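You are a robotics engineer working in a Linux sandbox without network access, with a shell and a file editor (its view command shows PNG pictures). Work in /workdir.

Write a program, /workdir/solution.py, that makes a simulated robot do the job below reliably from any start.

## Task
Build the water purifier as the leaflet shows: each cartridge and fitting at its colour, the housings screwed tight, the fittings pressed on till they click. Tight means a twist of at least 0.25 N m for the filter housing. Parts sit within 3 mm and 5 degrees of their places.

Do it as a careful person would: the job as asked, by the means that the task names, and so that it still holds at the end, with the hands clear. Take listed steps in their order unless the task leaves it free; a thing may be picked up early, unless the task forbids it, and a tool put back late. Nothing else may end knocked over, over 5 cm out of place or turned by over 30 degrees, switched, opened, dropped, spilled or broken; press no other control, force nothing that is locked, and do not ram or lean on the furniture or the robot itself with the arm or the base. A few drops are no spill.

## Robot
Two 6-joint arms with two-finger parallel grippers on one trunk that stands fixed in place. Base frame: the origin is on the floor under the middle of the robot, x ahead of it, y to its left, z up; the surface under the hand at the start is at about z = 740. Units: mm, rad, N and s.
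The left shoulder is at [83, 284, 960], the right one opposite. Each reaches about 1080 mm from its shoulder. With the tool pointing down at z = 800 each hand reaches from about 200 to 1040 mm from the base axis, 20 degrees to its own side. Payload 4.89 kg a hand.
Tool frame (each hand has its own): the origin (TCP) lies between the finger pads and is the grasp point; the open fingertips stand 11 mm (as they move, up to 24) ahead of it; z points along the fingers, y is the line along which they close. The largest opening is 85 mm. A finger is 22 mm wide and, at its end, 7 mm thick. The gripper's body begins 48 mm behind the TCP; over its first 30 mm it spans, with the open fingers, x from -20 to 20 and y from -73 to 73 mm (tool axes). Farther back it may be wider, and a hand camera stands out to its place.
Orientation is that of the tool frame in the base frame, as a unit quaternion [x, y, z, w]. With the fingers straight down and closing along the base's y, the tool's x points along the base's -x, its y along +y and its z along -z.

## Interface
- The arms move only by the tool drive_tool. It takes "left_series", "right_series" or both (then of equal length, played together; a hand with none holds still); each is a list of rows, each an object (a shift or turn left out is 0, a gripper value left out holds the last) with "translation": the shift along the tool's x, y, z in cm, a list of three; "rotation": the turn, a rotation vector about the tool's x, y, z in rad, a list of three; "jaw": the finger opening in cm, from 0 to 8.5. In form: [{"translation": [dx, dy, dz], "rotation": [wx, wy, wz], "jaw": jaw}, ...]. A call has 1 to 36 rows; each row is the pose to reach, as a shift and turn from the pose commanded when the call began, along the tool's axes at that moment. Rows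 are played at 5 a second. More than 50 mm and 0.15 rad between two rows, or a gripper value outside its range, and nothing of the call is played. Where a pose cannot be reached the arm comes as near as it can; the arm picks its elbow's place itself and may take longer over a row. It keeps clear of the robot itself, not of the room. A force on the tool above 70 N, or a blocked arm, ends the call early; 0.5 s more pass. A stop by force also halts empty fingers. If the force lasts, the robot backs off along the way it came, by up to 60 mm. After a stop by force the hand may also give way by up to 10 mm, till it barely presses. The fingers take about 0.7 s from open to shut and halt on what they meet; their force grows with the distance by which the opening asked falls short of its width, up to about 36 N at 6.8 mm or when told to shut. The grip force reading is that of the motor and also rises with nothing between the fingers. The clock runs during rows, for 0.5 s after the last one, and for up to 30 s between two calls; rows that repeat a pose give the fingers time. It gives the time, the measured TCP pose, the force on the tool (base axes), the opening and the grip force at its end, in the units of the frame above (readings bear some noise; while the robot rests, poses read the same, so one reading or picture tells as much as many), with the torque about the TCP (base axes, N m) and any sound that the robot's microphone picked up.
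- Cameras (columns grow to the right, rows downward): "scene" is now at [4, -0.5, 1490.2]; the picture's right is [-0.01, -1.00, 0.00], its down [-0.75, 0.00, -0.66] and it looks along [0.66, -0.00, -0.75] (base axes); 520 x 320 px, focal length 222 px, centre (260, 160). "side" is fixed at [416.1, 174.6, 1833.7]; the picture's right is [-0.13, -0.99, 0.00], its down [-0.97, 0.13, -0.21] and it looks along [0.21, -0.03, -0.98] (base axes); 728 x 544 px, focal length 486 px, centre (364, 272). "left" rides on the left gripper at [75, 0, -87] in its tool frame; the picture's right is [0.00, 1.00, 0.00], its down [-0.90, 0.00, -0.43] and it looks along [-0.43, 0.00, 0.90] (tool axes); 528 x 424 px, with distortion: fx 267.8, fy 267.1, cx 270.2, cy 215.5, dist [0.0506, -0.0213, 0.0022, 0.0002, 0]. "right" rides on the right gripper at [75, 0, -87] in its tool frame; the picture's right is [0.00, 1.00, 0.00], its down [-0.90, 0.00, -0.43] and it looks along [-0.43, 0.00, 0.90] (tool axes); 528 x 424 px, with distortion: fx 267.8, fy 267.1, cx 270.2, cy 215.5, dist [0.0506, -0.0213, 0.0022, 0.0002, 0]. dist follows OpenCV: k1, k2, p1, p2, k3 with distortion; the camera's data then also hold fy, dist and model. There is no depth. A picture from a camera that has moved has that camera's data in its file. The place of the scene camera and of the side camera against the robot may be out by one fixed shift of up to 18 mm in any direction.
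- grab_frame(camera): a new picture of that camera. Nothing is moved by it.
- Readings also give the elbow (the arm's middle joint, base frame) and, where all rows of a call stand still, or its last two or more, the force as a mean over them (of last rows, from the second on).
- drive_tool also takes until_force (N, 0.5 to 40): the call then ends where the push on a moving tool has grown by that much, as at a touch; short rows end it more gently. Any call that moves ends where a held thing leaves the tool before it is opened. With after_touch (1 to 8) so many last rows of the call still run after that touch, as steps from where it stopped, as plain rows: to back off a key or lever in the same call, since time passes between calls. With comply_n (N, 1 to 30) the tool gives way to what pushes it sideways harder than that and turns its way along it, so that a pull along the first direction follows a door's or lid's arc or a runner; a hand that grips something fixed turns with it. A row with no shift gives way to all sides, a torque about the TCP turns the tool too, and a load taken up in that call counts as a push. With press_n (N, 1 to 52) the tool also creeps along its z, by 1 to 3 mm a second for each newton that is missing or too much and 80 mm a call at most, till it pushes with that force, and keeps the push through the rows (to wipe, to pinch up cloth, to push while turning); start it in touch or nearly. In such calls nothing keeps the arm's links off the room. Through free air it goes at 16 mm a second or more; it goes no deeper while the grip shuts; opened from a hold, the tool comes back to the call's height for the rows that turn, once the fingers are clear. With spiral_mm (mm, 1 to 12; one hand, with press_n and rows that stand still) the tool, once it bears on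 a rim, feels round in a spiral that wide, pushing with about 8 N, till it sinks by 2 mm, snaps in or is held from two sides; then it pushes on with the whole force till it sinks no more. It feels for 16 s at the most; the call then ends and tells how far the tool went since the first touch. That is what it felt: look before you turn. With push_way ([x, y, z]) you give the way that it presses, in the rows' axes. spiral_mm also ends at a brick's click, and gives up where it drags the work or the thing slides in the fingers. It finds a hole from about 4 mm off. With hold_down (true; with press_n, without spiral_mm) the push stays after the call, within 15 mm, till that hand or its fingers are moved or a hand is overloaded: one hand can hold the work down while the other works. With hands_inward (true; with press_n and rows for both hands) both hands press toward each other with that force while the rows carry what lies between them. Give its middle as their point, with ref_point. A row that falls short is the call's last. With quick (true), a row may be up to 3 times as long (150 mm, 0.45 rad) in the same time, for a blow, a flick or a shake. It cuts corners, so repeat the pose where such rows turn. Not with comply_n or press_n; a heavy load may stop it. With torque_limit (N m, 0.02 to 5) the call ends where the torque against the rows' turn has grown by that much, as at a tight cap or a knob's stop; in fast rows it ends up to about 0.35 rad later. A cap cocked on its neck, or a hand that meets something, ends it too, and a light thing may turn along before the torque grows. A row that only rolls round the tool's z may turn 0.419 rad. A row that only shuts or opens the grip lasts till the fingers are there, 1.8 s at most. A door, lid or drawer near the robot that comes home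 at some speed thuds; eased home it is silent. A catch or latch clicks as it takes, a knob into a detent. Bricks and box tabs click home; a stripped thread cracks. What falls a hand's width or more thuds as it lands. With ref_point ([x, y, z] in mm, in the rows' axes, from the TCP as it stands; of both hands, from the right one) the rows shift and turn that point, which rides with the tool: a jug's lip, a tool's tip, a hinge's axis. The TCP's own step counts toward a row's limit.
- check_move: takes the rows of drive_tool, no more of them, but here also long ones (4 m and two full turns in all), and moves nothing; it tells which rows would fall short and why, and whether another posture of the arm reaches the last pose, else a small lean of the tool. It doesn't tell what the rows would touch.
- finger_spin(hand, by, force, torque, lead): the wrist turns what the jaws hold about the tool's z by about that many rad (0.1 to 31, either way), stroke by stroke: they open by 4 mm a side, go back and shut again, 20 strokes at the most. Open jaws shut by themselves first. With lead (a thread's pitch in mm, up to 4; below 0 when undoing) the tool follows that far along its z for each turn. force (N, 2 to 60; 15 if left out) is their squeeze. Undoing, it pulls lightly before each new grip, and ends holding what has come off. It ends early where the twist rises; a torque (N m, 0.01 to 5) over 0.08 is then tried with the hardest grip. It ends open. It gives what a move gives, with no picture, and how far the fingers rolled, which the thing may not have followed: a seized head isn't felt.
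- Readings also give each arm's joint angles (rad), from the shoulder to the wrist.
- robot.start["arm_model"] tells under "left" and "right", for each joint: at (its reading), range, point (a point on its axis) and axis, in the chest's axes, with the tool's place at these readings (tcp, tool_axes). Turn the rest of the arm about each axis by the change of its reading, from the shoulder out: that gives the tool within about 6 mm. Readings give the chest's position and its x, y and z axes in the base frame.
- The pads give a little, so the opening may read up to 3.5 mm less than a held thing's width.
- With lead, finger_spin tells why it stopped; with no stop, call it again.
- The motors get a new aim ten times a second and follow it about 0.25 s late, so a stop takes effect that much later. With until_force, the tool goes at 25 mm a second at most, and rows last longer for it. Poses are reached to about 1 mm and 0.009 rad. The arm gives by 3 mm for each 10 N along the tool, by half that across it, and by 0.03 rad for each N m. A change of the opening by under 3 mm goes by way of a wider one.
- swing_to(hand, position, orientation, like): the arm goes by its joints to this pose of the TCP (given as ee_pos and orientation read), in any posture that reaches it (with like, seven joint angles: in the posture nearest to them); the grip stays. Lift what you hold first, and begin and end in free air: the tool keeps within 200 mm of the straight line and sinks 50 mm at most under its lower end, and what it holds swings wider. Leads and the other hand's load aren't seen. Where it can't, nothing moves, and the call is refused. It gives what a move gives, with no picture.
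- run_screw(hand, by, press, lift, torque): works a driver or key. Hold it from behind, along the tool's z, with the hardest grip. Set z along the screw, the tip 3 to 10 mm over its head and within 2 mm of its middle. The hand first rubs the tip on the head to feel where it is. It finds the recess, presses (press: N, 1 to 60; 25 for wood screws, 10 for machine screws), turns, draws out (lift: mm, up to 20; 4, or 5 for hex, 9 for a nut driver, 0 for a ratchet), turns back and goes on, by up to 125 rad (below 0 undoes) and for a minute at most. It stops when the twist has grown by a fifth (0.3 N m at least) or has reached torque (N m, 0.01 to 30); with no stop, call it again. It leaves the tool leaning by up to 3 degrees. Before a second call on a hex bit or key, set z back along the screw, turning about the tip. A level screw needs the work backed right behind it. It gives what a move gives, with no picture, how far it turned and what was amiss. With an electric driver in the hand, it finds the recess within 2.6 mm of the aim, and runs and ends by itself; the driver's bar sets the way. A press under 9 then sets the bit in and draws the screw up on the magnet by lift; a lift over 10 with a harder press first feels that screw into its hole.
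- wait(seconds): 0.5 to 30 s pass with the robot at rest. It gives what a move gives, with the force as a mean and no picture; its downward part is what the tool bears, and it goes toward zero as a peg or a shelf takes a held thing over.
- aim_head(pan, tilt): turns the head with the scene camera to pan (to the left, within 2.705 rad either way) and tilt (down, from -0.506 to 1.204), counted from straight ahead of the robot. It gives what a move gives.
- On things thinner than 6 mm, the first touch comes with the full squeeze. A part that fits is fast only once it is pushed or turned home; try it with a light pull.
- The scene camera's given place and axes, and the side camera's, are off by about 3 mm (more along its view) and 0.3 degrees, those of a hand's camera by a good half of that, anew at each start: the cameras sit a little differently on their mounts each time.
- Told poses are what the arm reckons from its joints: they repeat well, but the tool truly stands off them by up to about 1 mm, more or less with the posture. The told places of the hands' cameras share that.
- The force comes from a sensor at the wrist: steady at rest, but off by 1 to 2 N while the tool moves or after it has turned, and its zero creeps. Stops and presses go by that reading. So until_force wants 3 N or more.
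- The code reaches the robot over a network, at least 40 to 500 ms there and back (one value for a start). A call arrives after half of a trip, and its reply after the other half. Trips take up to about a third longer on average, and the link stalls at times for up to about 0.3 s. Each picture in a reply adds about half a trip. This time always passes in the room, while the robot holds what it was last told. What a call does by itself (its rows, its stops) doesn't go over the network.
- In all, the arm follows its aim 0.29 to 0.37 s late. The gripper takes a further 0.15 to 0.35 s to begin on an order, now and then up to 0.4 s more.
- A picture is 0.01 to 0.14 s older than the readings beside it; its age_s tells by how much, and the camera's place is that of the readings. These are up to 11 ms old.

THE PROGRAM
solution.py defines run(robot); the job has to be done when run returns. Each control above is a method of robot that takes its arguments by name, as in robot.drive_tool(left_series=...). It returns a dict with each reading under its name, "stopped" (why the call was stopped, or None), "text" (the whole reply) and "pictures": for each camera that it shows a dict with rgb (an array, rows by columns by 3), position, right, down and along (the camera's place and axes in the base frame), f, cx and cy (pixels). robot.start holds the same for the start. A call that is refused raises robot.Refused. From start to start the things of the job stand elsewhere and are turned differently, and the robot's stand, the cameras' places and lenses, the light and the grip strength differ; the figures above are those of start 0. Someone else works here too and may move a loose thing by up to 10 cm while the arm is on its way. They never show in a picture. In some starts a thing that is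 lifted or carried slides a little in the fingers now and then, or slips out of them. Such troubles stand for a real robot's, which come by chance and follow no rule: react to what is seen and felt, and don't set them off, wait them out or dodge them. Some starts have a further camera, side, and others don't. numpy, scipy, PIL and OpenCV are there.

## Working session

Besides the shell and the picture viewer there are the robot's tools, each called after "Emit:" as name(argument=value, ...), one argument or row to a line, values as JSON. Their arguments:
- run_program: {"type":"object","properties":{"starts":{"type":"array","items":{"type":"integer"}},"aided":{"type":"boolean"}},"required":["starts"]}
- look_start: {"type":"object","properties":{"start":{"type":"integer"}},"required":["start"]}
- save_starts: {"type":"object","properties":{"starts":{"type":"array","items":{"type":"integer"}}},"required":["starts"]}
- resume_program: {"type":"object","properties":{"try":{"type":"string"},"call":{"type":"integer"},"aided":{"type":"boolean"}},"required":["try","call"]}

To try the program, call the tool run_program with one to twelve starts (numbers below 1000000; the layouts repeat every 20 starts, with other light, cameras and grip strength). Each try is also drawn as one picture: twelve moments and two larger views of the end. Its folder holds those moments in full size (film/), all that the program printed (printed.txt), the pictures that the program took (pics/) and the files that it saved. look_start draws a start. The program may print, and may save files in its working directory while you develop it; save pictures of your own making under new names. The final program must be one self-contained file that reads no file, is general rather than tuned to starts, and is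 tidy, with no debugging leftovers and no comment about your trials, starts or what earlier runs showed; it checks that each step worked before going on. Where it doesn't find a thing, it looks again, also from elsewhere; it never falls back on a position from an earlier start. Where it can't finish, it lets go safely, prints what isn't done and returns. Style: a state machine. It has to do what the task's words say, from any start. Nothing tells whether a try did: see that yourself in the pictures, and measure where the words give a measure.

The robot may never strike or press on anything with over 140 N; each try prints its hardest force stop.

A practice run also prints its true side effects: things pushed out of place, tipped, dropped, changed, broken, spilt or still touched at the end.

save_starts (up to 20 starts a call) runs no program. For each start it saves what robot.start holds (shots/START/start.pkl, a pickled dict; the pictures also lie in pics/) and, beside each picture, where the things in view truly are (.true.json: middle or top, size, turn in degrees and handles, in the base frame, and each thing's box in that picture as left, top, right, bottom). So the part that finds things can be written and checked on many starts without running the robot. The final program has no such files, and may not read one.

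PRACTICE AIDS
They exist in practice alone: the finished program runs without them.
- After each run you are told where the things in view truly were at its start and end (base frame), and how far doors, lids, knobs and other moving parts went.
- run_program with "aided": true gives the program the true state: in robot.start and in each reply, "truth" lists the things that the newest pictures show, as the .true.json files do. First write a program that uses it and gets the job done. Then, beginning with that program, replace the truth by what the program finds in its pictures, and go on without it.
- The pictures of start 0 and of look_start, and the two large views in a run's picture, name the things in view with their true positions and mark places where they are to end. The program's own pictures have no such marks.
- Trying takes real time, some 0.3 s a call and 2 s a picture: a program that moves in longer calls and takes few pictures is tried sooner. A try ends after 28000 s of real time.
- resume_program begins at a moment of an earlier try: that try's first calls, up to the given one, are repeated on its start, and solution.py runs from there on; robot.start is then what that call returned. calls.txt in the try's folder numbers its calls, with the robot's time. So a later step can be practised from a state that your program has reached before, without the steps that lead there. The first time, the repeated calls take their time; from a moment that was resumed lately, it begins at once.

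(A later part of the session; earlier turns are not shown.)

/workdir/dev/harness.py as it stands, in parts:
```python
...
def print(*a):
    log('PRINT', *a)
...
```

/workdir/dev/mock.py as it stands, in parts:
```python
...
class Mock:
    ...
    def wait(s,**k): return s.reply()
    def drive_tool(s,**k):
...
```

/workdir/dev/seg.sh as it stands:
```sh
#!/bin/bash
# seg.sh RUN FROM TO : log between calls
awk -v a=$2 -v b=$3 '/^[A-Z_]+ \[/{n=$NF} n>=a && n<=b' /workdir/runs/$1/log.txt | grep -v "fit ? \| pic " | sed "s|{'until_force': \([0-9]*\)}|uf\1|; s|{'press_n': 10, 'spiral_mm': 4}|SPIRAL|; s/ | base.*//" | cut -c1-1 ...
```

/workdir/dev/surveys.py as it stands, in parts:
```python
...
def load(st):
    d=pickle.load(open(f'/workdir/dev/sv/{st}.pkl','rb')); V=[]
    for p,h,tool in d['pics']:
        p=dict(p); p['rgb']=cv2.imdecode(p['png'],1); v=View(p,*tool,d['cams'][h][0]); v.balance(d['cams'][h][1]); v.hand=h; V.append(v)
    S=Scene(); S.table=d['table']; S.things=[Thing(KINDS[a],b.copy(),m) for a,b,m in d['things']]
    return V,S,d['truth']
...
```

View /workdir/pics/spa.png

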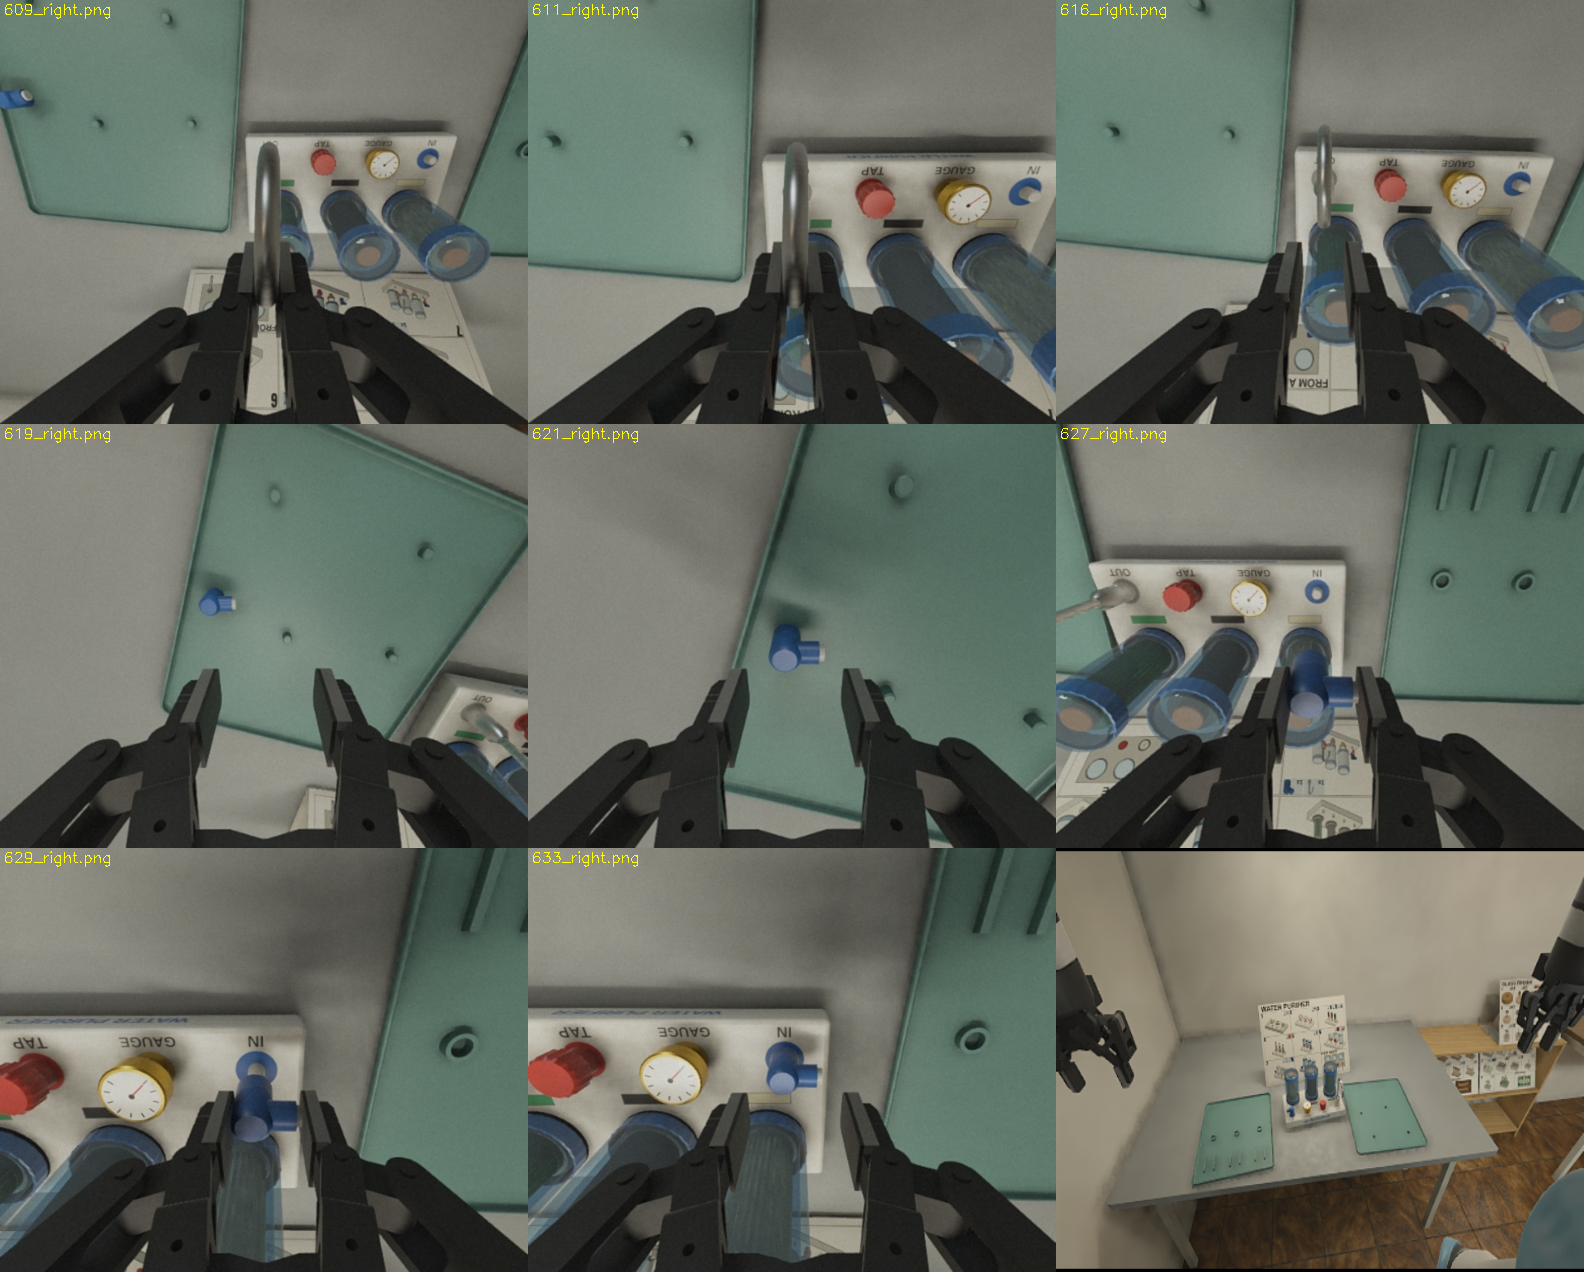

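```bash
cd /workdir; grep -B6 -A3 "heard: .*pop" runs/027_start119/log.txt | cut -c1-170; python - <<'EOF'
import pickle
def recs(run):
    f=open(run+'/rec.pkl','rb')
    while True:
        try: yield pickle.load(f)
        except EOFError: return
for r in recs('runs/038_start212'):
    if r['n'] in (559,560): print(r['n'], r['args'] if r['n']==560 else '', repr(r['reply'].get('heard')), '\n', r['reply']['text'][:200], '...', r['reply']['text'][-400:])
EOF
cat > solution.py <<'EOF'
import numpy as np
def run(robot):
    def tell(w,o):
        print(w,o.get('right_ee_pos'), o.get('right_ft_force'), o['right_wrist_torque'][2], o['right_width'], o.get('heard'), bool(o['stopped']), [(t['centre'], t['yaw'], t['tilt']) for t in o['truth'] if 'spout' in t['name']])
        return o
    tell('wait',robot.wait(seconds=1))
    tell('grip',robot.drive_tool(right_series=[{'jaw':0}]))
    for f in (3,4,6):
        o=tell('pull%d'%f,robot.drive_tool(right_series=[{'translation':[0,0,-0.1*k]} for k in range(1,7)],until_force=f))
        if not o['stopped']: break
EOF
```

```text
      fit inlet elbow v2 w4 d[-0.9 -0.   1.1] r[ 0.  -0.8  2.4] q0.82
    => ERR[ 0.2 -0.3 -0.4] tilt 0/0 yaw -88.6/-90.0 | base ERR[-0.3  0.5  1.5] tilt 0/0 yaw -88.8/-89.0
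INSERT [inlet elbow] call 394
  395 t935 r 14 {'until_force': 6} p[790.6  36.9 809.9] r0.40 F[ 1.4 -1.2  0.5] Tz0.0 w32.6 g26 STOP touch heard: snap
    => ERR[-0.1 -0.1 -0.9] tilt 0/0 yaw -88.9/-90.0 | base 
PRESS [inlet elbow] call 395
  396 t936 r 1 jaw44  p[789.9  38.  810.8] r0.40 F[ 0.2 -0.2  0.1] Tz0.0 w45.1 g0  heard: pop
  397 t938 r 4  p[782.5  38.  850.1] r0.40 F[-0.6  0.  -0.1] Tz-0.02 w45.1 g0  
    => ERR[-0.1 -0.1  0.1] tilt 0/0 yaw -88.9/-90.0 | base 
VERIFY [inlet elbow] call 397
559  'snap' 
 t: 1172.6
left_ee_pos: [379.5, 327.4, 1251.6]
left_orientation: [-0.003, 1.0, 0.001, -0.003]
left_ft_force: [-1.6, 0.8, -1.0]
left_wrist_torque: [-0.08, -0.23, -0.01]
left_width: 70.8
left_finger_forc ... [329.1, -370.2, 1284.9]
right joints allow a turn about the tool's z of: [2.967, -2.967]
chest position: [0.2, -0.1, 959.9]
chest axes: [[1.0, 0.0, -0.0001], [0.0, 1.0, 0.0], [0.0001, 0.0, 1.0]]
head pan, tilt: [-0.122, 0.627]
heard: snap
stopped in row 4 (right hand): the force on the tool changed by as much as was asked; the commanded pose now lies on the row's line, as far along as the tool got
560 {'right_series': [{'jaw': 1.9899999999999998}]} 'pop' 
 t: 1174.3
left_ee_pos: [379.4, 327.3, 1251.6]
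left_orientation: [-0.003, 1.0, 0.001, -0.003]
left_ft_force: [-1.9, 1.0, -1.0]
left_mean force: [-1.74, 0.87, -1.09]
left_wrist_torque: [-0.11, -0.26, -0 ... 7, 0.06]
right_wrist_torque: [0.09, -0.08, -0.01]
right_width: 20.0
right_finger_force: 0.0
right_joint angles: [0.157, 0.7, 0.0, 1.286, 1.97, 1.569, 0.009]
right_elbow: [330.2, -369.9, 1284.9]
right joints allow a turn about the tool's z of: [2.967, -2.967]
chest position: [0.1, -0.1, 959.9]
chest axes: [[1.0, 0.0, 0.0], [0.0, 1.0, 0.0], [0.0, 0.0, 1.0]]
head pan, tilt: [-0.122, 0.627]
heard: pop
```

Emit:
resume_program(
  try="038_start212",
  call=560,
  aided=true,
)

```text
start 212: the program ran to its end; ended at 1181 s after 5 calls; force stops 0; side effects: wf spout is still touched; picture: runs/039_start212/film.png
truly, at the start (base frame, mm): purifier base middle [793.0, -67.0, 768.0], turned -84.0 degrees; sealing ring middle [610.0, 329.0, 754.0], turned -85.0 degrees; sediment cartridge middle [795.0, -456.0, 789.0], turned 123.0 degrees; top bung middle [630.0, 3.0, 750.0], turned 113.0 degrees; sealing ring middle [617.0, 240.0, 754.0], turned -85.0 degrees; carbon cartridge middle [778.0, -252.0, 789.0], turned 102.0 degrees; top bung middle [641.0, 52.0, 750.0], turned 108.0 degrees; sealing ring middle [625.0, 151.0, 754.0], turned -85.0 degrees; membrane cartridge middle [856.0, -340.0, 789.0], turned 123.0 degrees; top bung middle [830.0, 391.0, 754.0], turned -131.0 degrees; filter housing middle [761.0, 341.0, 801.0], turned 43.0 degrees; filter housing middle [703.0, 256.0, 801.0], turned 171.0 degrees; filter housing middle [832.0, 183.0, 801.0], turned -72.0 degrees; inlet elbow middle [733.0, -467.0, 760.0], turned -71.0 degrees; pressure gauge middle [633.0, -231.0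, 758.0], turned -170.0 degrees; tap knob middle [578.0, -122.0, 753.0], turned 23.0 degrees
truly, at the end (base frame, mm): purifier base middle [792.0, -70.0, 768.0], turned -83.0 degrees; sealing ring middle [812.0, 16.0, 773.0], turned 65.0 degrees; sediment cartridge middle [813.0, 16.0, 829.0], turned 156.0 degrees; top bung middle [822.0, -67.0, 874.0], turned 73.0 degrees; sealing ring middle [831.0, -151.0, 773.0], turned -109.0 degrees; carbon cartridge middle [822.0, -68.0, 829.0], turned -25.0 degrees; top bung middle [813.0, 16.0, 874.0], turned 129.0 degrees; sealing ring middle [822.0, -67.0, 773.0], turned -109.0 degrees; membrane cartridge middle [831.0, -151.0, 829.0], turned 144.0 degrees; top bung middle [831.0, -151.0, 874.0], turned -171.0 degrees; filter housing middle [822.0, -67.0, 832.0], turned -19.0 degrees; filter housing middle [831.0, -150.0, 832.0], turned 154.0 degrees; filter housing middle [812.0, 16.0, 832.0], turned 82.0 degrees; inlet elbow middle [733.0, -467.0, 760.0], turned -71.0 degrees; pressure gauge middle [748.0, -41.0, 787.0], turned -83.0 degrees; tap knob middle [756.0, -109.0, 786.0], turned 24.0 degrees
wait [758.2, -173.1, 882.4] [-0.5, -0.7, -0.2] -0.02 20.0 None False []
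grip [758.6, -172.9, 882.5] [2.1, 0.2, -0.1] -0.03 8.0 snap False []
pull3 [758.5, -172.9, 882.5] [4.3, 0.8, 0.2] 0.0 8.0 None True []
pull4 [758.0, -173.1, 882.6] [1.4, 0.7, 0.3] -0.01 8.0 pop True []
pull6 [757.6, -172.8, 888.2] [1.9, -0.6, -2.2] -0.02 8.0 None False []
```

```bash
cd /workdir; grep -h "until_force': 4}" runs/0[23]*/log.txt | grep -c STOP; grep -h "until_force': 4}" runs/0[23]*/log.txt | wc -l; grep -B3 "until_force': 4}.*STOP" runs/0[123]*/log.txt | cut -c1-220 | head -20
cat > solution.py <<'EOF'
import numpy as np
def run(robot):
    def tell(w,o):
        print(w,o.get('right_ee_pos'), o.get('right_ft_force'), o['right_width'], repr(o.get('heard')), bool(o['stopped']))
        return o
    d=lambda rows,**k: robot.drive_tool(right_series=rows,**k)
    z=lambda *zs: [{'translation':[0,0,v/10]} for v in zs]
    tell('grip',d([{'jaw':0}]))
    tell('down',d(z(1,2)))
    tell('up-down',d(z(-2,-4,-6,-8,-8,-8,-6,-4,-2,0,0)))
    tell('up',d(z(-2,-4,-6,-8,-8)))
    tell('down-up',d(z(2,4,6,8,8,8,6,4,2,0,0)))
    tell('down-up-down',d(z(2,4,6,8,8,8,6,4,2,0,0,0,2,4,6,8,8)))
    for i in range(14):
        if tell('step up',d(z(-0.5))).get('heard'): break
    for i in range(14):
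        if tell('step down',d(z(0.5))).get('heard'): break
EOF
```

```text
0
13
runs/019_start45/log.txt-    =>  | base 
runs/019_start45/log.txt-PRESS [spout] call 355
runs/019_start45/log.txt-  356 t711 r 6 {'until_force': 14} p[664.8 -93.9 883.4] r-1.28 F[-0.7 -0.3  1.4] Tz0.0 w8.0 g37 STOP touch 
runs/019_start45/log.txt:  357 t713 r 5 {'until_force': 4} p[665.2 -93.7 888.9] r-1.28 F[-0.6  0.1 -0.7] Tz-0.01 w8.0 g36 STOP touch 
```

Emit:
resume_program(
  try="038_start212",
  call=560,
  aided=true,
)

```text
start 212: the program ran to its end; ended at 1204 s after 23 calls; force stops 0; side effects: wf spout is still touched; picture: runs/040_start212/film.png
truly, at the start (base frame, mm): purifier base middle [793.0, -67.0, 768.0], turned -84.0 degrees; sealing ring middle [610.0, 329.0, 754.0], turned -85.0 degrees; sediment cartridge middle [795.0, -456.0, 789.0], turned 123.0 degrees; top bung middle [630.0, 3.0, 750.0], turned 113.0 degrees; sealing ring middle [617.0, 240.0, 754.0], turned -85.0 degrees; carbon cartridge middle [778.0, -252.0, 789.0], turned 102.0 degrees; top bung middle [641.0, 52.0, 750.0], turned 108.0 degrees; sealing ring middle [625.0, 151.0, 754.0], turned -85.0 degrees; membrane cartridge middle [856.0, -340.0, 789.0], turned 123.0 degrees; top bung middle [830.0, 391.0, 754.0], turned -131.0 degrees; filter housing middle [761.0, 341.0, 801.0], turned 43.0 degrees; filter housing middle [703.0, 256.0, 801.0], turned 171.0 degrees; filter housing middle [832.0, 183.0, 801.0], turned -72.0 degrees; inlet elbow middle [733.0, -467.0, 760.0], turned -71.0 degrees; pressure gauge middle [633.0, -231.0, 758.0], turned -170.0 degrees; tap knob middle [578.0, -122.0, 753.0], turned 23.0 degrees
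truly, at the end (base frame, mm): purifier base middle [791.0, -71.0, 768.0], turned -84.0 degrees; sealing ring middle [812.0, 15.0, 773.0], turned 64.0 degrees; sediment cartridge middle [813.0, 15.0, 829.0], turned 156.0 degrees; top bung middle [821.0, -68.0, 874.0], turned 72.0 degrees; sealing ring middle [829.0, -152.0, 773.0], turned -109.0 degrees; carbon cartridge middle [820.0, -68.0, 829.0], turned -25.0 degrees; top bung middle [813.0, 15.0, 874.0], turned 129.0 degrees; sealing ring middle [821.0, -68.0, 773.0], turned -109.0 degrees; membrane cartridge middle [829.0, -152.0, 829.0], turned 145.0 degrees; top bung middle [829.0, -152.0, 874.0], turned 166.0 degrees; filter housing middle [821.0, -68.0, 832.0], turned -19.0 degrees; filter housing middle [829.0, -151.0, 832.0], turned 153.0 degrees; filter housing middle [812.0, 16.0, 832.0], turned 81.0 degrees; pressure gauge middle [747.0, -41.0, 787.0], turned -84.0 degrees; tap knob middle [755.0, -109.0, 786.0], turned 24.0 degrees; swivel spout middle [736.0, -176.0, 839.0], turned -82.0 degrees
grip [758.6, -172.9, 882.5] [1.7, 0.5, -0.1] 8.0 'snap' False
down [758.6, -173.0, 882.5] [5.8, 1.7, 3.0] 8.0 None False
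up-down [757.7, -173.0, 882.5] [2.6, -0.3, 4.3] 8.0 None False
up [757.5, -173.0, 888.0] [0.5, 0.3, -1.5] 8.0 'pop' False
down-up [757.4, -173.2, 888.0] [-0.3, 0.1, -1.2] 8.0 None False
down-up-down [757.5, -173.1, 882.6] [0.2, 1.6, 3.5] 8.0 'snap' False
step up [757.5, -173.1, 882.6] [0.0, 1.5, 3.7] 8.0 None False
step up [757.6, -173.0, 882.6] [-0.9, 0.3, 2.2] 8.0 None False
step up [757.6, -173.1, 882.6] [-0.7, 0.6, 2.3] 8.0 None False
step up [757.6, -173.0, 882.6] [-1.0, 0.2, 0.0] 8.0 None False
step up [757.6, -173.0, 882.6] [-1.0, 0.5, -0.3] 8.0 None False
step up [757.6, -173.0, 882.6] [-1.1, 1.0, -2.8] 8.0 None False
step up [757.6, -173.0, 882.6] [-1.3, 0.8, -3.3] 8.0 None False
step up [757.7, -173.0, 882.6] [-1.2, 0.9, -5.9] 8.0 None False
step up [757.7, -173.0, 882.6] [-1.7, 0.7, -6.4] 8.0 None False
step up [757.4, -172.9, 885.7] [-0.6, 0.1, -0.5] 8.0 'pop' False
step down [757.3, -172.9, 885.4] [-0.7, 0.6, -0.4] 8.0 None False
step down [757.7, -173.0, 884.2] [-0.5, 0.0, -0.7] 8.0 None False
step down [757.6, -173.1, 884.2] [-0.5, 0.3, -0.3] 8.0 None False
step down [757.6, -172.7, 883.8] [-0.9, 0.3, 1.4] 8.0 None False
step down [757.5, -172.7, 883.8] [-0.8, 0.4, 1.6] 8.0 None False
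step down [757.5, -173.8, 883.4] [-1.1, 0.9, 2.6] 8.0 None False
step down [757.3, -172.9, 882.7] [1.0, 2.0, 3.0] 8.0 'snap' False
```

```bash
cd /workdir; cat > solution.py <<'EOF'
import numpy as np
from scipy.spatial.transform import Rotation as Ro
def run(robot):
    S={'o':robot.start}
    def d(rows,**k):
        S['o']=o=robot.drive_tool(right_series=rows,**k); return o
    def z(*zs,**e):
        R=Ro.from_quat(S['o']['right_orientation']).as_matrix()
        return [{'translation':(R.T@[0,0,v/10]).tolist(),**e} for v in zs]
    def to(p,n=1):
        R=Ro.from_quat(S['o']['right_orientation']).as_matrix(); v=R.T@(np.array(p)-S['o']['right_ee_pos'])/10
        return [{'translation':(v*(k+1)/n).tolist()} for k in range(n)]
    p0=np.array(robot.start['right_ee_pos']); w=robot.start['right_width']/10+1.2
    o=d(z(-1.5,jaw=w)+z(-1.5,jaw=w)*5); print('first release with push',o.get('heard'),o['right_ee_pos'],o['right_width'])
    res={0:[],1:[]}
    for i in range(120):
        d([{'jaw':0}]); d(to(p0+[0,0,9],3))
        o=d(to(p0-[0,0,5],6),until_force=6)
        if o.get('heard')!='snap': o=d(to(p0-[0,0,9],4),until_force=14)
        if o.get('heard')!='snap': res[i%2].append('-'); print(i,'no snap',o['right_ee_pos'],o['right_ft_force'],o['right_width']); d([{'jaw':w}]); d(to(p0)); continue
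        a=o
        if i%2:
            b=d(z(-1.5)); o=d([{'jaw':w}]); h=(b.get('heard'),o.get('heard'))
        else:
            o=d([{'jaw':w}]); h=(o.get('heard'),)
        res[i%2].append('P' if any(h) else '.')
        if any(h): print(i,h,a['right_ee_pos'],a['right_ft_force'],o['right_ee_pos'])
        d(to(p0))
        if sum(r.count('-') for r in res.values())>12: break
    for k in res: print(k,''.join(res[k]))
EOF
```

```text
(no output)
```

Emit:
resume_program(
  try="027_start119",
  call=395,
  aided=true,
)

```text
start 119: the program ran to its end; ended at 2098 s after 678 calls; force stops 0; side effects: none; picture: runs/041_start119/film.png
truly, at the start (base frame, mm): purifier base middle [837.0, -67.0, 768.0], turned -88.0 degrees; sealing ring middle [633.0, 330.0, 754.0], turned -90.0 degrees; sediment cartridge middle [941.0, -536.0, 785.0], turned -120.0 degrees; top bung middle [585.0, 18.0, 750.0], turned -72.0 degrees; sealing ring middle [633.0, 240.0, 754.0], turned -90.0 degrees; carbon cartridge middle [845.0, -302.0, 789.0], turned -4.0 degrees; top bung middle [959.0, 201.0, 750.0], turned -9.0 degrees; sealing ring middle [633.0, 150.0, 754.0], turned -90.0 degrees; membrane cartridge middle [810.0, -363.0, 789.0], turned 93.0 degrees; top bung middle [617.0, -90.0, 750.0], turned -44.0 degrees; filter housing middle [945.0, 283.0, 797.0], turned 58.0 degrees; filter housing middle [749.0, 186.0, 801.0], turned -156.0 degrees; filter housing middle [833.0, 150.0, 801.0], turned -90.0 degrees; inlet elbow middle [720.0, -565.0, 756.0], turned 152.0 degrees; pressure gauge middle [845.0, -446.0, 758.0], turned -22.0 degrees; tap knob middle [778.0, -582.0, 753.0], turned 166.0 degrees
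truly, at the end (base frame, mm): purifier base middle [829.0, -61.0, 768.0], turned -87.0 degrees; sealing ring middle [863.0, -143.0, 773.0], turned -131.0 degrees; sediment cartridge middle [856.0, 24.0, 829.0], turned -86.0 degrees; top bung middle [856.0, 24.0, 874.0], turned -76.0 degrees; sealing ring middle [856.0, 24.0, 773.0], turned -102.0 degrees; carbon cartridge middle [859.0, -60.0, 829.0], turned 13.0 degrees; top bung middle [864.0, -144.0, 874.0], turned -21.0 degrees; sealing ring middle [859.0, -59.0, 773.0], turned -102.0 degrees; membrane cartridge middle [863.0, -144.0, 829.0], turned 110.0 degrees; top bung middle [859.0, -60.0, 874.0], turned -37.0 degrees; filter housing middle [859.0, -59.0, 832.0], turned 54.0 degrees; filter housing middle [855.0, 24.0, 832.0], turned -175.0 degrees; filter housing middle [863.0, -143.0, 832.0], turned -110.0 degrees; inlet elbow middle [778.0, 37.0, 789.0], turned -16.0 degrees; pressure gauge middle [788.0, -29.0, 787.0], turned -87.0 degrees; tap knob middle [791.0, -97.0, 786.0], turned -161.0 degrees
first release with push None [789.9, 37.8, 808.7] 45.1
5 ('pop', 'snap') [790.7, 36.3, 809.4] [0.4, -0.3, -0.2] [790.6, 36.3, 808.3]
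10 no snap [790.8, 37.6, 818.6] [-1.3, -2.1, 0.8] 32.6
18 ('pop',) [790.6, 36.6, 808.9] [-0.4, -3.3, 1.0] [790.6, 37.8, 809.4]
48 no snap [791.5, 37.3, 818.3] [3.6, -1.2, 1.0] 32.9
58 no snap [790.6, 37.4, 818.4] [-0.8, -0.6, 0.9] 32.6
68 no snap [790.4, 37.5, 810.8] [-5.0, -1.6, 1.1] 32.6
92 no snap [791.5, 37.5, 816.6] [-0.9, -1.6, 0.2] 32.6
95 no snap [789.8, 36.3, 811.3] [-1.0, -1.5, 0.1] 30.0
96 no snap [792.7, 32.8, 812.1] [1.2, -4.9, 1.4] 18.9
97 no snap [791.2, 37.0, 809.8] [0.2, -1.2, 1.1] 18.9
100 ('pop',) [790.5, 36.4, 810.7] [-3.7, -4.2, -1.1] [790.6, 36.8, 812.3]
0 .....-...P..............-....-....-...........-.-.P.........
1 ..P............................................--...........
```

```bash
cd /workdir; python - <<'EOF'
import pickle,glob,collections
def recs(f):
    f=open(f,'rb')
    while True:
        try: yield pickle.load(f)
        except Exception: return
c=collections.Counter(); keys=set()
for f in sorted(glob.glob('runs/0[123]*/rec.pkl')):
    for r in recs(f):
        if r['reply'].get('heard'): c[r['name'],str(r['reply']['heard'])]+=1
        if r['name']=='grab_frame': keys|=set(r['reply'])
print(c,keys,len(glob.glob('runs/0[123]*/rec.pkl')))
EOF
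dev/seg.sh 038_start212 238 335 | grep -v "=>\|fit " | cut -c1-150 | awk 'NR<42 || NR>88' | head -120
```

```text
Counter({('drive_tool', 'snap'): 250, ('drive_tool', 'pop'): 10, ('drive_tool', 'thud'): 7}) {'stopped', 'text', 'taken', 'truth'} 96
ALIGN [filter housing] call 239
  240 t471 l 2  p[ 813.7   19.3 1002.8] r-0.10 F[ 0.6 -0.2 -0.7] Tz-0.02 w57.5 g22  
INSERT [filter housing] call 241
  242 t479 l 31 uf6 p[813.   19.1 915.9] r-0.10 F[ 0.1  0.4 -1.4] Tz-0.04 w57.5 g22  
  243 t480 l 1 jaw70  p[813.   19.1 915.9] r-0.10 F[-0.1 -0.1 -0.3] Tz-0.01 w70.8 g0  
  244 t482 l 5  p[811.6  19.2 966.1] r-0.10 F[-0.3 -0.1 -0.4] Tz-0.01 w70.8 g0  
VERIFY [filter housing] call 244
REGRIP [filter housing] call 245
  246 t488 l 21  p[814.4  19.3 941.3] r2.77 F[-7.2  2.5 -4.8] Tz0.05 w70.8 g0  
  247 t489 l 2  p[814.   18.2 940.3] r2.90 F[-7.2  3.  -5.3] Tz0.06 w70.8 g0  
  249 t495 l 19 uf6 p[813.8  19.2 889.7] r2.90 F[ 0.  -0.3  0.4] Tz-0.02 w70.8 g0  
CENTRE [filter housing] call 249
  250 t497 l 1 jaw0  p[813.7  19.2 889.7] r2.90 F[-0.3 -0.9  0.1] Tz-0.02 w58.0 g22  
  251 t498 l 1 jaw70  p[813.7  19.3 889.7] r2.90 F[-0.5 -0.7  0.1] Tz-0.02 w70.5 g0  
  252 t500 l 5  p[813.5  19.2 889.7] r1.33 F[ 2.9 -1.3  2.1] Tz-0.05 w70.5 g0  
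  253 t502 l 1 jaw0  p[813.6  19.1 889.7] r1.33 F[ 3.  -1.4  2.2] Tz-0.05 w58.0 g22  
  254 t503 l 1 jaw70  p[813.6  19.1 889.7] r1.33 F[ 2.7 -1.2  2. ] Tz-0.05 w70.5 g0  
SCREW [filter housing] call 254
  255 t505 l 5  p[813.6  19.  890. ] r2.90 F[-0.6 -0.4 -0.2] Tz-0.03 w70.5 g0  
  256 t507 l 1 jaw0  p[813.4  18.9 889.9] r2.90 F[-0.4 -0.2 -0.1] Tz-0.01 w58.0 g22  
  257 t511 l 16 {'torque_limit': 0.55} p[813.8  19.1 889.7] r-2.90 F[11.7 -4.1 15.1] Tz0.06 w58.0 g21  
  258 t513 l 1 jaw70  p[813.8  19.2 889.6] r-2.90 F[12.5 -4.4  9.1] Tz-0.09 w70.5 g0  
SCREW [filter housing] call 258
  259 t517 l 16  p[814.   19.2 887.1] r2.90 F[ 0.2 -0.2 -0.1] Tz0.01 w70.5 g0  
  260 t519 l 1 jaw0  p[813.9  19.1 887.1] r2.90 F[0.5 0.2 0.1] Tz0.01 w57.5 g22  
  261 t523 l 16 {'torque_limit': 0.55} p[814.2  18.7 886.8] r-2.90 F[12.1 -4.5 15.3] Tz-0.06 w57.5 g22  
  262 t525 l 1 jaw70  p[814.1  18.7 886.9] r-2.91 F[12.3 -4.6  9.2] Tz-0.11 w70.5 g0  
SCREW [filter housing] call 262
  263 t528 l 16  p[813.9  19.  884.7] r2.91 F[-0.2 -0.1  0. ] Tz-0.01 w70.5 g0  
  264 t530 l 1 jaw0  p[813.9  19.  884.3] r2.91 F[-0.2 -0.2  0.1] Tz-0.03 w57.2 g22  
  265 t534 l 16 {'torque_limit': 0.55} p[813.7  19.  884.2] r-2.88 F[11.1 -4.7 12.6] Tz-0.03 w57.2 g22  
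  266 t536 l 1 jaw70  p[813.7  19.  884.2] r-2.88 F[12.5 -4.1  8.5] Tz-0.05 w70.8 g0  
SCREW [filter housing] call 266
  267 t540 l 16  p[813.8  18.9 881.9] r2.91 F[0.  0.  0.2] Tz0.04 w70.8 g0  
  268 t542 l 1 jaw0  p[813.9  19.  881.8] r2.91 F[ 0.2  0.3 -0.1] Tz0.02 w57.5 g22  
  269 t545 l 11 {'torque_limit': 0.3} p[813.7  18.8 881.7] r2.10 F[ 1.1 -0.5  0.8] Tz-0.01 w57.2 g21  
  270 t548 l 11 {'torque_limit': 0.3} p[813.8  18.8 881.7] r1.31 F[ 2.2 -0.8  3.9] Tz0.06 w57.5 g21  
  271 t551 l 11 {'torque_limit': 0.3} p[814.   18.6 881.7] r0.50 F[ 2.8 -0.9  5.4] Tz0.07 w57.5 g22  
  272 t554 l 11 {'torque_limit': 0.3} p[814.   19.  881.7] r-0.29 F[ 2.9 -2.7  6.8] Tz0.11 w57.5 g22  
  273 t557 l 11 {'torque_limit': 0.3} p[813.7  18.8 881.8] r-1.10 F[ 0.9 -2.5  6.3] Tz0.12 w57.2 g22  
  274 t560 l 11 {'torque_limit': 0.3} p[813.   18.9 881.4] r-1.90 F[ 1.1 -1.9  6.5] Tz0.14 w57.2 g22  
  317 t653 l 5  p[814.   19.1 939.2] r-1.46 F[ 0.  -0.1 -0.1] Tz-0.02 w70.0 g0  
PRINT lift: the filter housing is caught
RECOVER [filter housing] call 317
  318 t654 l wait {'seconds': 1} p[813.9  19.1 939.1] r-1.46 F[ 0.2  0.  -0.1] Tz-0.02 w70.0 g0  
FIND [filter housing] call 318
  319 t658 l 14  p[ 854.    92.3 1019.6] r0.24 F[-4.5  1.6 -3.7] Tz0.02 w70.0 g0  
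  321 t660 l 5  p[ 792.7  -37.2 1020.2] r0.41 F[-4.1  1.8 -3.9] Tz0.01 w70.0 g0  
CHOOSE [filter housing] call 322
INSPECT [filter housing] call 322
  323 t666 l 3  p[ 820.6    8.9 1019.9] r0.34 F[-4.8  1.4 -3. ] Tz0.02 w70.0 g0  
  325 t668 l 4  p[ 744.1 -105.2 1019.9] r0.50 F[-4.8  1.6 -2.9] Tz0.02 w70.0 g0  
CHOOSE [filter housing] call 326
REGRIP [filter housing] call 326
  327 t676 l 20  p[813.8  16.5 940.4] r2.90 F[-10.7   3.6  -7.5] Tz0.08 w70.0 g0  
  329 t681 l 19 uf6 p[813.   16.7 890.2] r2.90 F[ 0.1  0.  -0.3] Tz0.04 w70.0 g0  
CENTRE [filter housing] call 329
  330 t683 l 1 jaw0  p[813.2  16.2 890.5] r2.90 F[0.1 0.2 2.2] Tz0.0 w57.2 g22  
  331 t685 l 1 jaw70  p[813.   16.2 890. ] r2.90 F[ 0.1 -0.2 -0.6] Tz0.0 w70.8 g0  
  332 t687 l 5  p[813.1  16.4 889.9] r1.33 F[ 3.4 -1.3  1.9] Tz-0.01 w70.8 g0  
  333 t688 l 1 jaw0  p[813.   16.5 890. ] r1.33 F[ 3.4 -1.1  2.3] Tz0.0 w57.2 g21  
  334 t690 l 1 jaw70  p[813.   16.5 890. ] r1.33 F[ 3.6 -1.   2.2] Tz-0.02 w70.8 g0  
SCREW [filter housing] call 334
  335 t692 l 5  p[813.2  16.6 890.1] r2.90 F[-0.1 -0.1 -0.4] Tz0.01 w70.8 g0  
  336 t694 l 1 jaw0  p[813.   16.3 890.2] r2.90 F[ 0.3  0.2 -0.3] Tz-0.01 w57.2 g22  
  337 t698 l 16 {'torque_limit': 0.55} p[813.1  16.2 887.7] r-2.90 F[12.8 -4.7 11.4] Tz-0.02 w57.2 g22  
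  338 t699 l 1 jaw70  p[812.5  16.2 887.1] r-2.90 F[12.6 -4.5  8.6] Tz-0.06 w70.8 g0  
```

```bash
cd /workdir; awk -v a=238 -v b=329 '/^[A-Z_]+ \[/{n=$NF} n>=a && n<=b' runs/038_start212/log.txt | grep "=>\|fit ?\|^[A-Z]" | cut -c1-150 | head -48; dev/seg.sh 038_start212 296 316 | grep -v "fit " | cut -c1-150 | tail -28; grep mount runs/038_start212/log.txt | head -2
```

```text
ALIGN [filter housing] call 239
      fit ? v1 w3 d[0.1 0.1 0. ] r[ 0.  0. -0.] q0.87
      fit ? v1 w3 d[-0.  0.  0.] r[0. 0. 0.] q0.87
    => ERR[-0.  -0.7 -1.1] tilt 1/1 | base ERR[-1.2 -0.9  1.5] tilt 0/0 yaw -84.5/-84.0
INSERT [filter housing] call 241
    => ERR[-1.1 -0.6 12. ] tilt 0/0 | base 
VERIFY [filter housing] call 244
      fit ? v1 w3 d[ 0.1 -0.2  0. ] r[0. 0. 0.] q0.90
      fit ? v1 w3 d[0. 0. 0.] r[ 0.  0. -0.] q0.90
    => ERR[-2.6  0.1  8.9] tilt 0/0 | base ERR[-1.1 -1.1  1.5] tilt 0/0 yaw -84.4/-84.0
REGRIP [filter housing] call 245
      fit ? v1 w3 d[ 0.  -0.1  0. ] r[ 0.   0.  -0.1] q0.73
      fit ? v1 w3 d[ 0. -0.  0.] r[ 0.  0. -0.] q0.73
      fit ? v1 w2 d[0.8 0.9 0. ] r[0. 0. 0.] q0.96
    => ERR[-2.4 -0.1  8.9] tilt 0/0 | base 
CENTRE [filter housing] call 249
    => ERR[-1.4 -0.1  8.9] tilt 0/0 | base 
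SCREW [filter housing] call 254
    => ERR[-2.4 -1.1  8.9] tilt 0/0 | base ERR[-1.1 -1.2  1.5] tilt 0/0 yaw -84.5/-84.0
SCREW [filter housing] call 258
    => ERR[-2.4 -0.1  8.9] tilt 0/0 | base ERR[-1.1 -1.2  1.5] tilt 0/0 yaw -84.5/-84.0
SCREW [filter housing] call 262
    => ERR[-2.4 -1.1  8.9] tilt 0/0 | base ERR[-1.1 -1.2  1.5] tilt 0/0 yaw -84.5/-84.0
SCREW [filter housing] call 266
    => ERR[-1.4 -1.1  8.9] tilt 0/0 | base ERR[-1.1 -1.2  1.5] tilt 0/0 yaw -84.5/-84.0
SCREW [filter housing] call 277
    => ERR[-1.4 -1.1  8.9] tilt 0/0 | base ERR[-1.1 -1.2  1.5] tilt 0/0 yaw -84.5/-84.0
SCREW [filter housing] call 288
PRINT the housing does not draw tight
    => ERR[-1.4 -0.1  8.9] tilt 0/0 | base ERR[-1.1 -1.2  1.5] tilt 0/0 yaw -84.5/-84.0
TAKE_OFF [filter housing] call 300
    => ERR[-1.4 -0.1  8.9] tilt 0/0 | base 
AIM [filter housing] call 300
    => ERR[ 0.5 -0.5  0.8] tilt 0/0 | base 
GRASP [filter housing] call 304
    => ERR[-0.6 -0.9  1.1] tilt 0/0 | base 
LIFT [filter housing] call 306
PRINT lift: the filter housing is caught
RECOVER [filter housing] call 317
    => ERR[ 1.   3.3 -1.5] tilt 0/0 | base 
FIND [filter housing] call 318
      fit ? v2 w3 d[ 0.4 -3.   0. ] r[0.  0.  1.2] q0.85
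      fit ? v2 w3 d[ 0. -0.  0.] r[0. 0. 0.] q0.85
    => ERR[ 1.   3.3 -1.5] tilt 0/0 | base 
CHOOSE [filter housing] call 322
INSPECT [filter housing] call 322
      fit ? v2 w3 d[-0.2  0.3  0. ] r[ 0.   0.  -0.1] q0.87
      fit ? v2 w3 d[0. 0. 0.] r[ 0.  0. -0.] q0.87
TAKE_OFF [filter housing] call 300
    => ERR[-1.4 -0.1  8.9] tilt 0/0
AIM [filter housing] call 300
  301 t629 l 5  p[820.  -18.2 979.9] r-2.42 F[0.  0.3 0. ] Tz-0.02 w70.5 g0  
  303 t630 l 3  p[815.7  18.4 940. ] r-2.45 F[0.  0.  0.4] Tz-0.02 w70.5 g0  
    => ERR[ 0.5 -0.5  0.8] tilt 0/0
GRASP [filter housing] call 304
  305 t636 l 24 uf6 p[814.3  18.2 882. ] r-2.45 F[0.4 0.  0. ] Tz0.01 w70.5 g0  
  306 t638 l 1 jaw0  p[814.3  18.3 882.1] r-2.45 F[ 0.1  0.  -0.1] Tz0.01 w58.0 g22  
    => ERR[-0.6 -0.9  1.1] tilt 0/0
LIFT [filter housing] call 306
  307 t640 l 32 uf8 p[814.1  19.2 888.5] r-2.45 F[-0.3  0.7 -1.3] Tz-0.03 w58.0 g22 STOP touch 
  308 t641 l 1  p[814.2  19.6 888.6] r-2.22 F[-0.2  1.7 -0.7] Tz-0.78 w57.2 g20  
  309 t642 l 32 uf8 p[813.1  19.2 888.8] r-2.21 F[-4.3  2.6 -0.8] Tz-0.1 w57.2 g20 STOP touch 
  310 t643 l 1  p[814.1  20.7 888.6] r-1.97 F[-3.9  6.  -1.9] Tz-0.48 w58.0 g22  
  311 t645 l 32 uf8 p[813.9  20.4 888.5] r-1.96 F[-1.6  3.5 -1.6] Tz-0.01 w58.0 g22 STOP touch 
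  312 t646 l 1  p[812.6  20.2 888.6] r-1.72 F[-6.2  6.  -0.9] Tz-0.74 w57.5 g21  
  313 t647 l 32 uf8 p[812.8  20.2 888.6] r-1.72 F[-2.4  2.2  0.4] Tz-0.12 w57.5 g21 STOP touch 
  314 t648 l 1  p[812.6  20.2 888.3] r-1.46 F[-5.9  4.9 -1.3] Tz-0.35 w57.5 g21  
  315 t649 l 32 uf8 p[814.   20.1 888.5] r-1.46 F[-0.1  2.8 -1.5] Tz0.0 w57.2 g20 STOP touch 
  316 t651 l 1 jaw70  p[813.9  19.3 888.4] r-1.46 F[-0.1 -0.3  0. ] Tz0.0 w70.0 g0  
  317 t653 l 5  p[814.   19.1 939.2] r-1.46 F[ 0.  -0.1 -0.1] Tz-0.02 w70.0 g0  
PRINT lift: the filter housing is caught
    mount [-1.4 -1.6  0.8] [ 1.   0.6 -0.2]
    mount [0.3 1.5 1.1] [-0.4  1.2  2.3]
```

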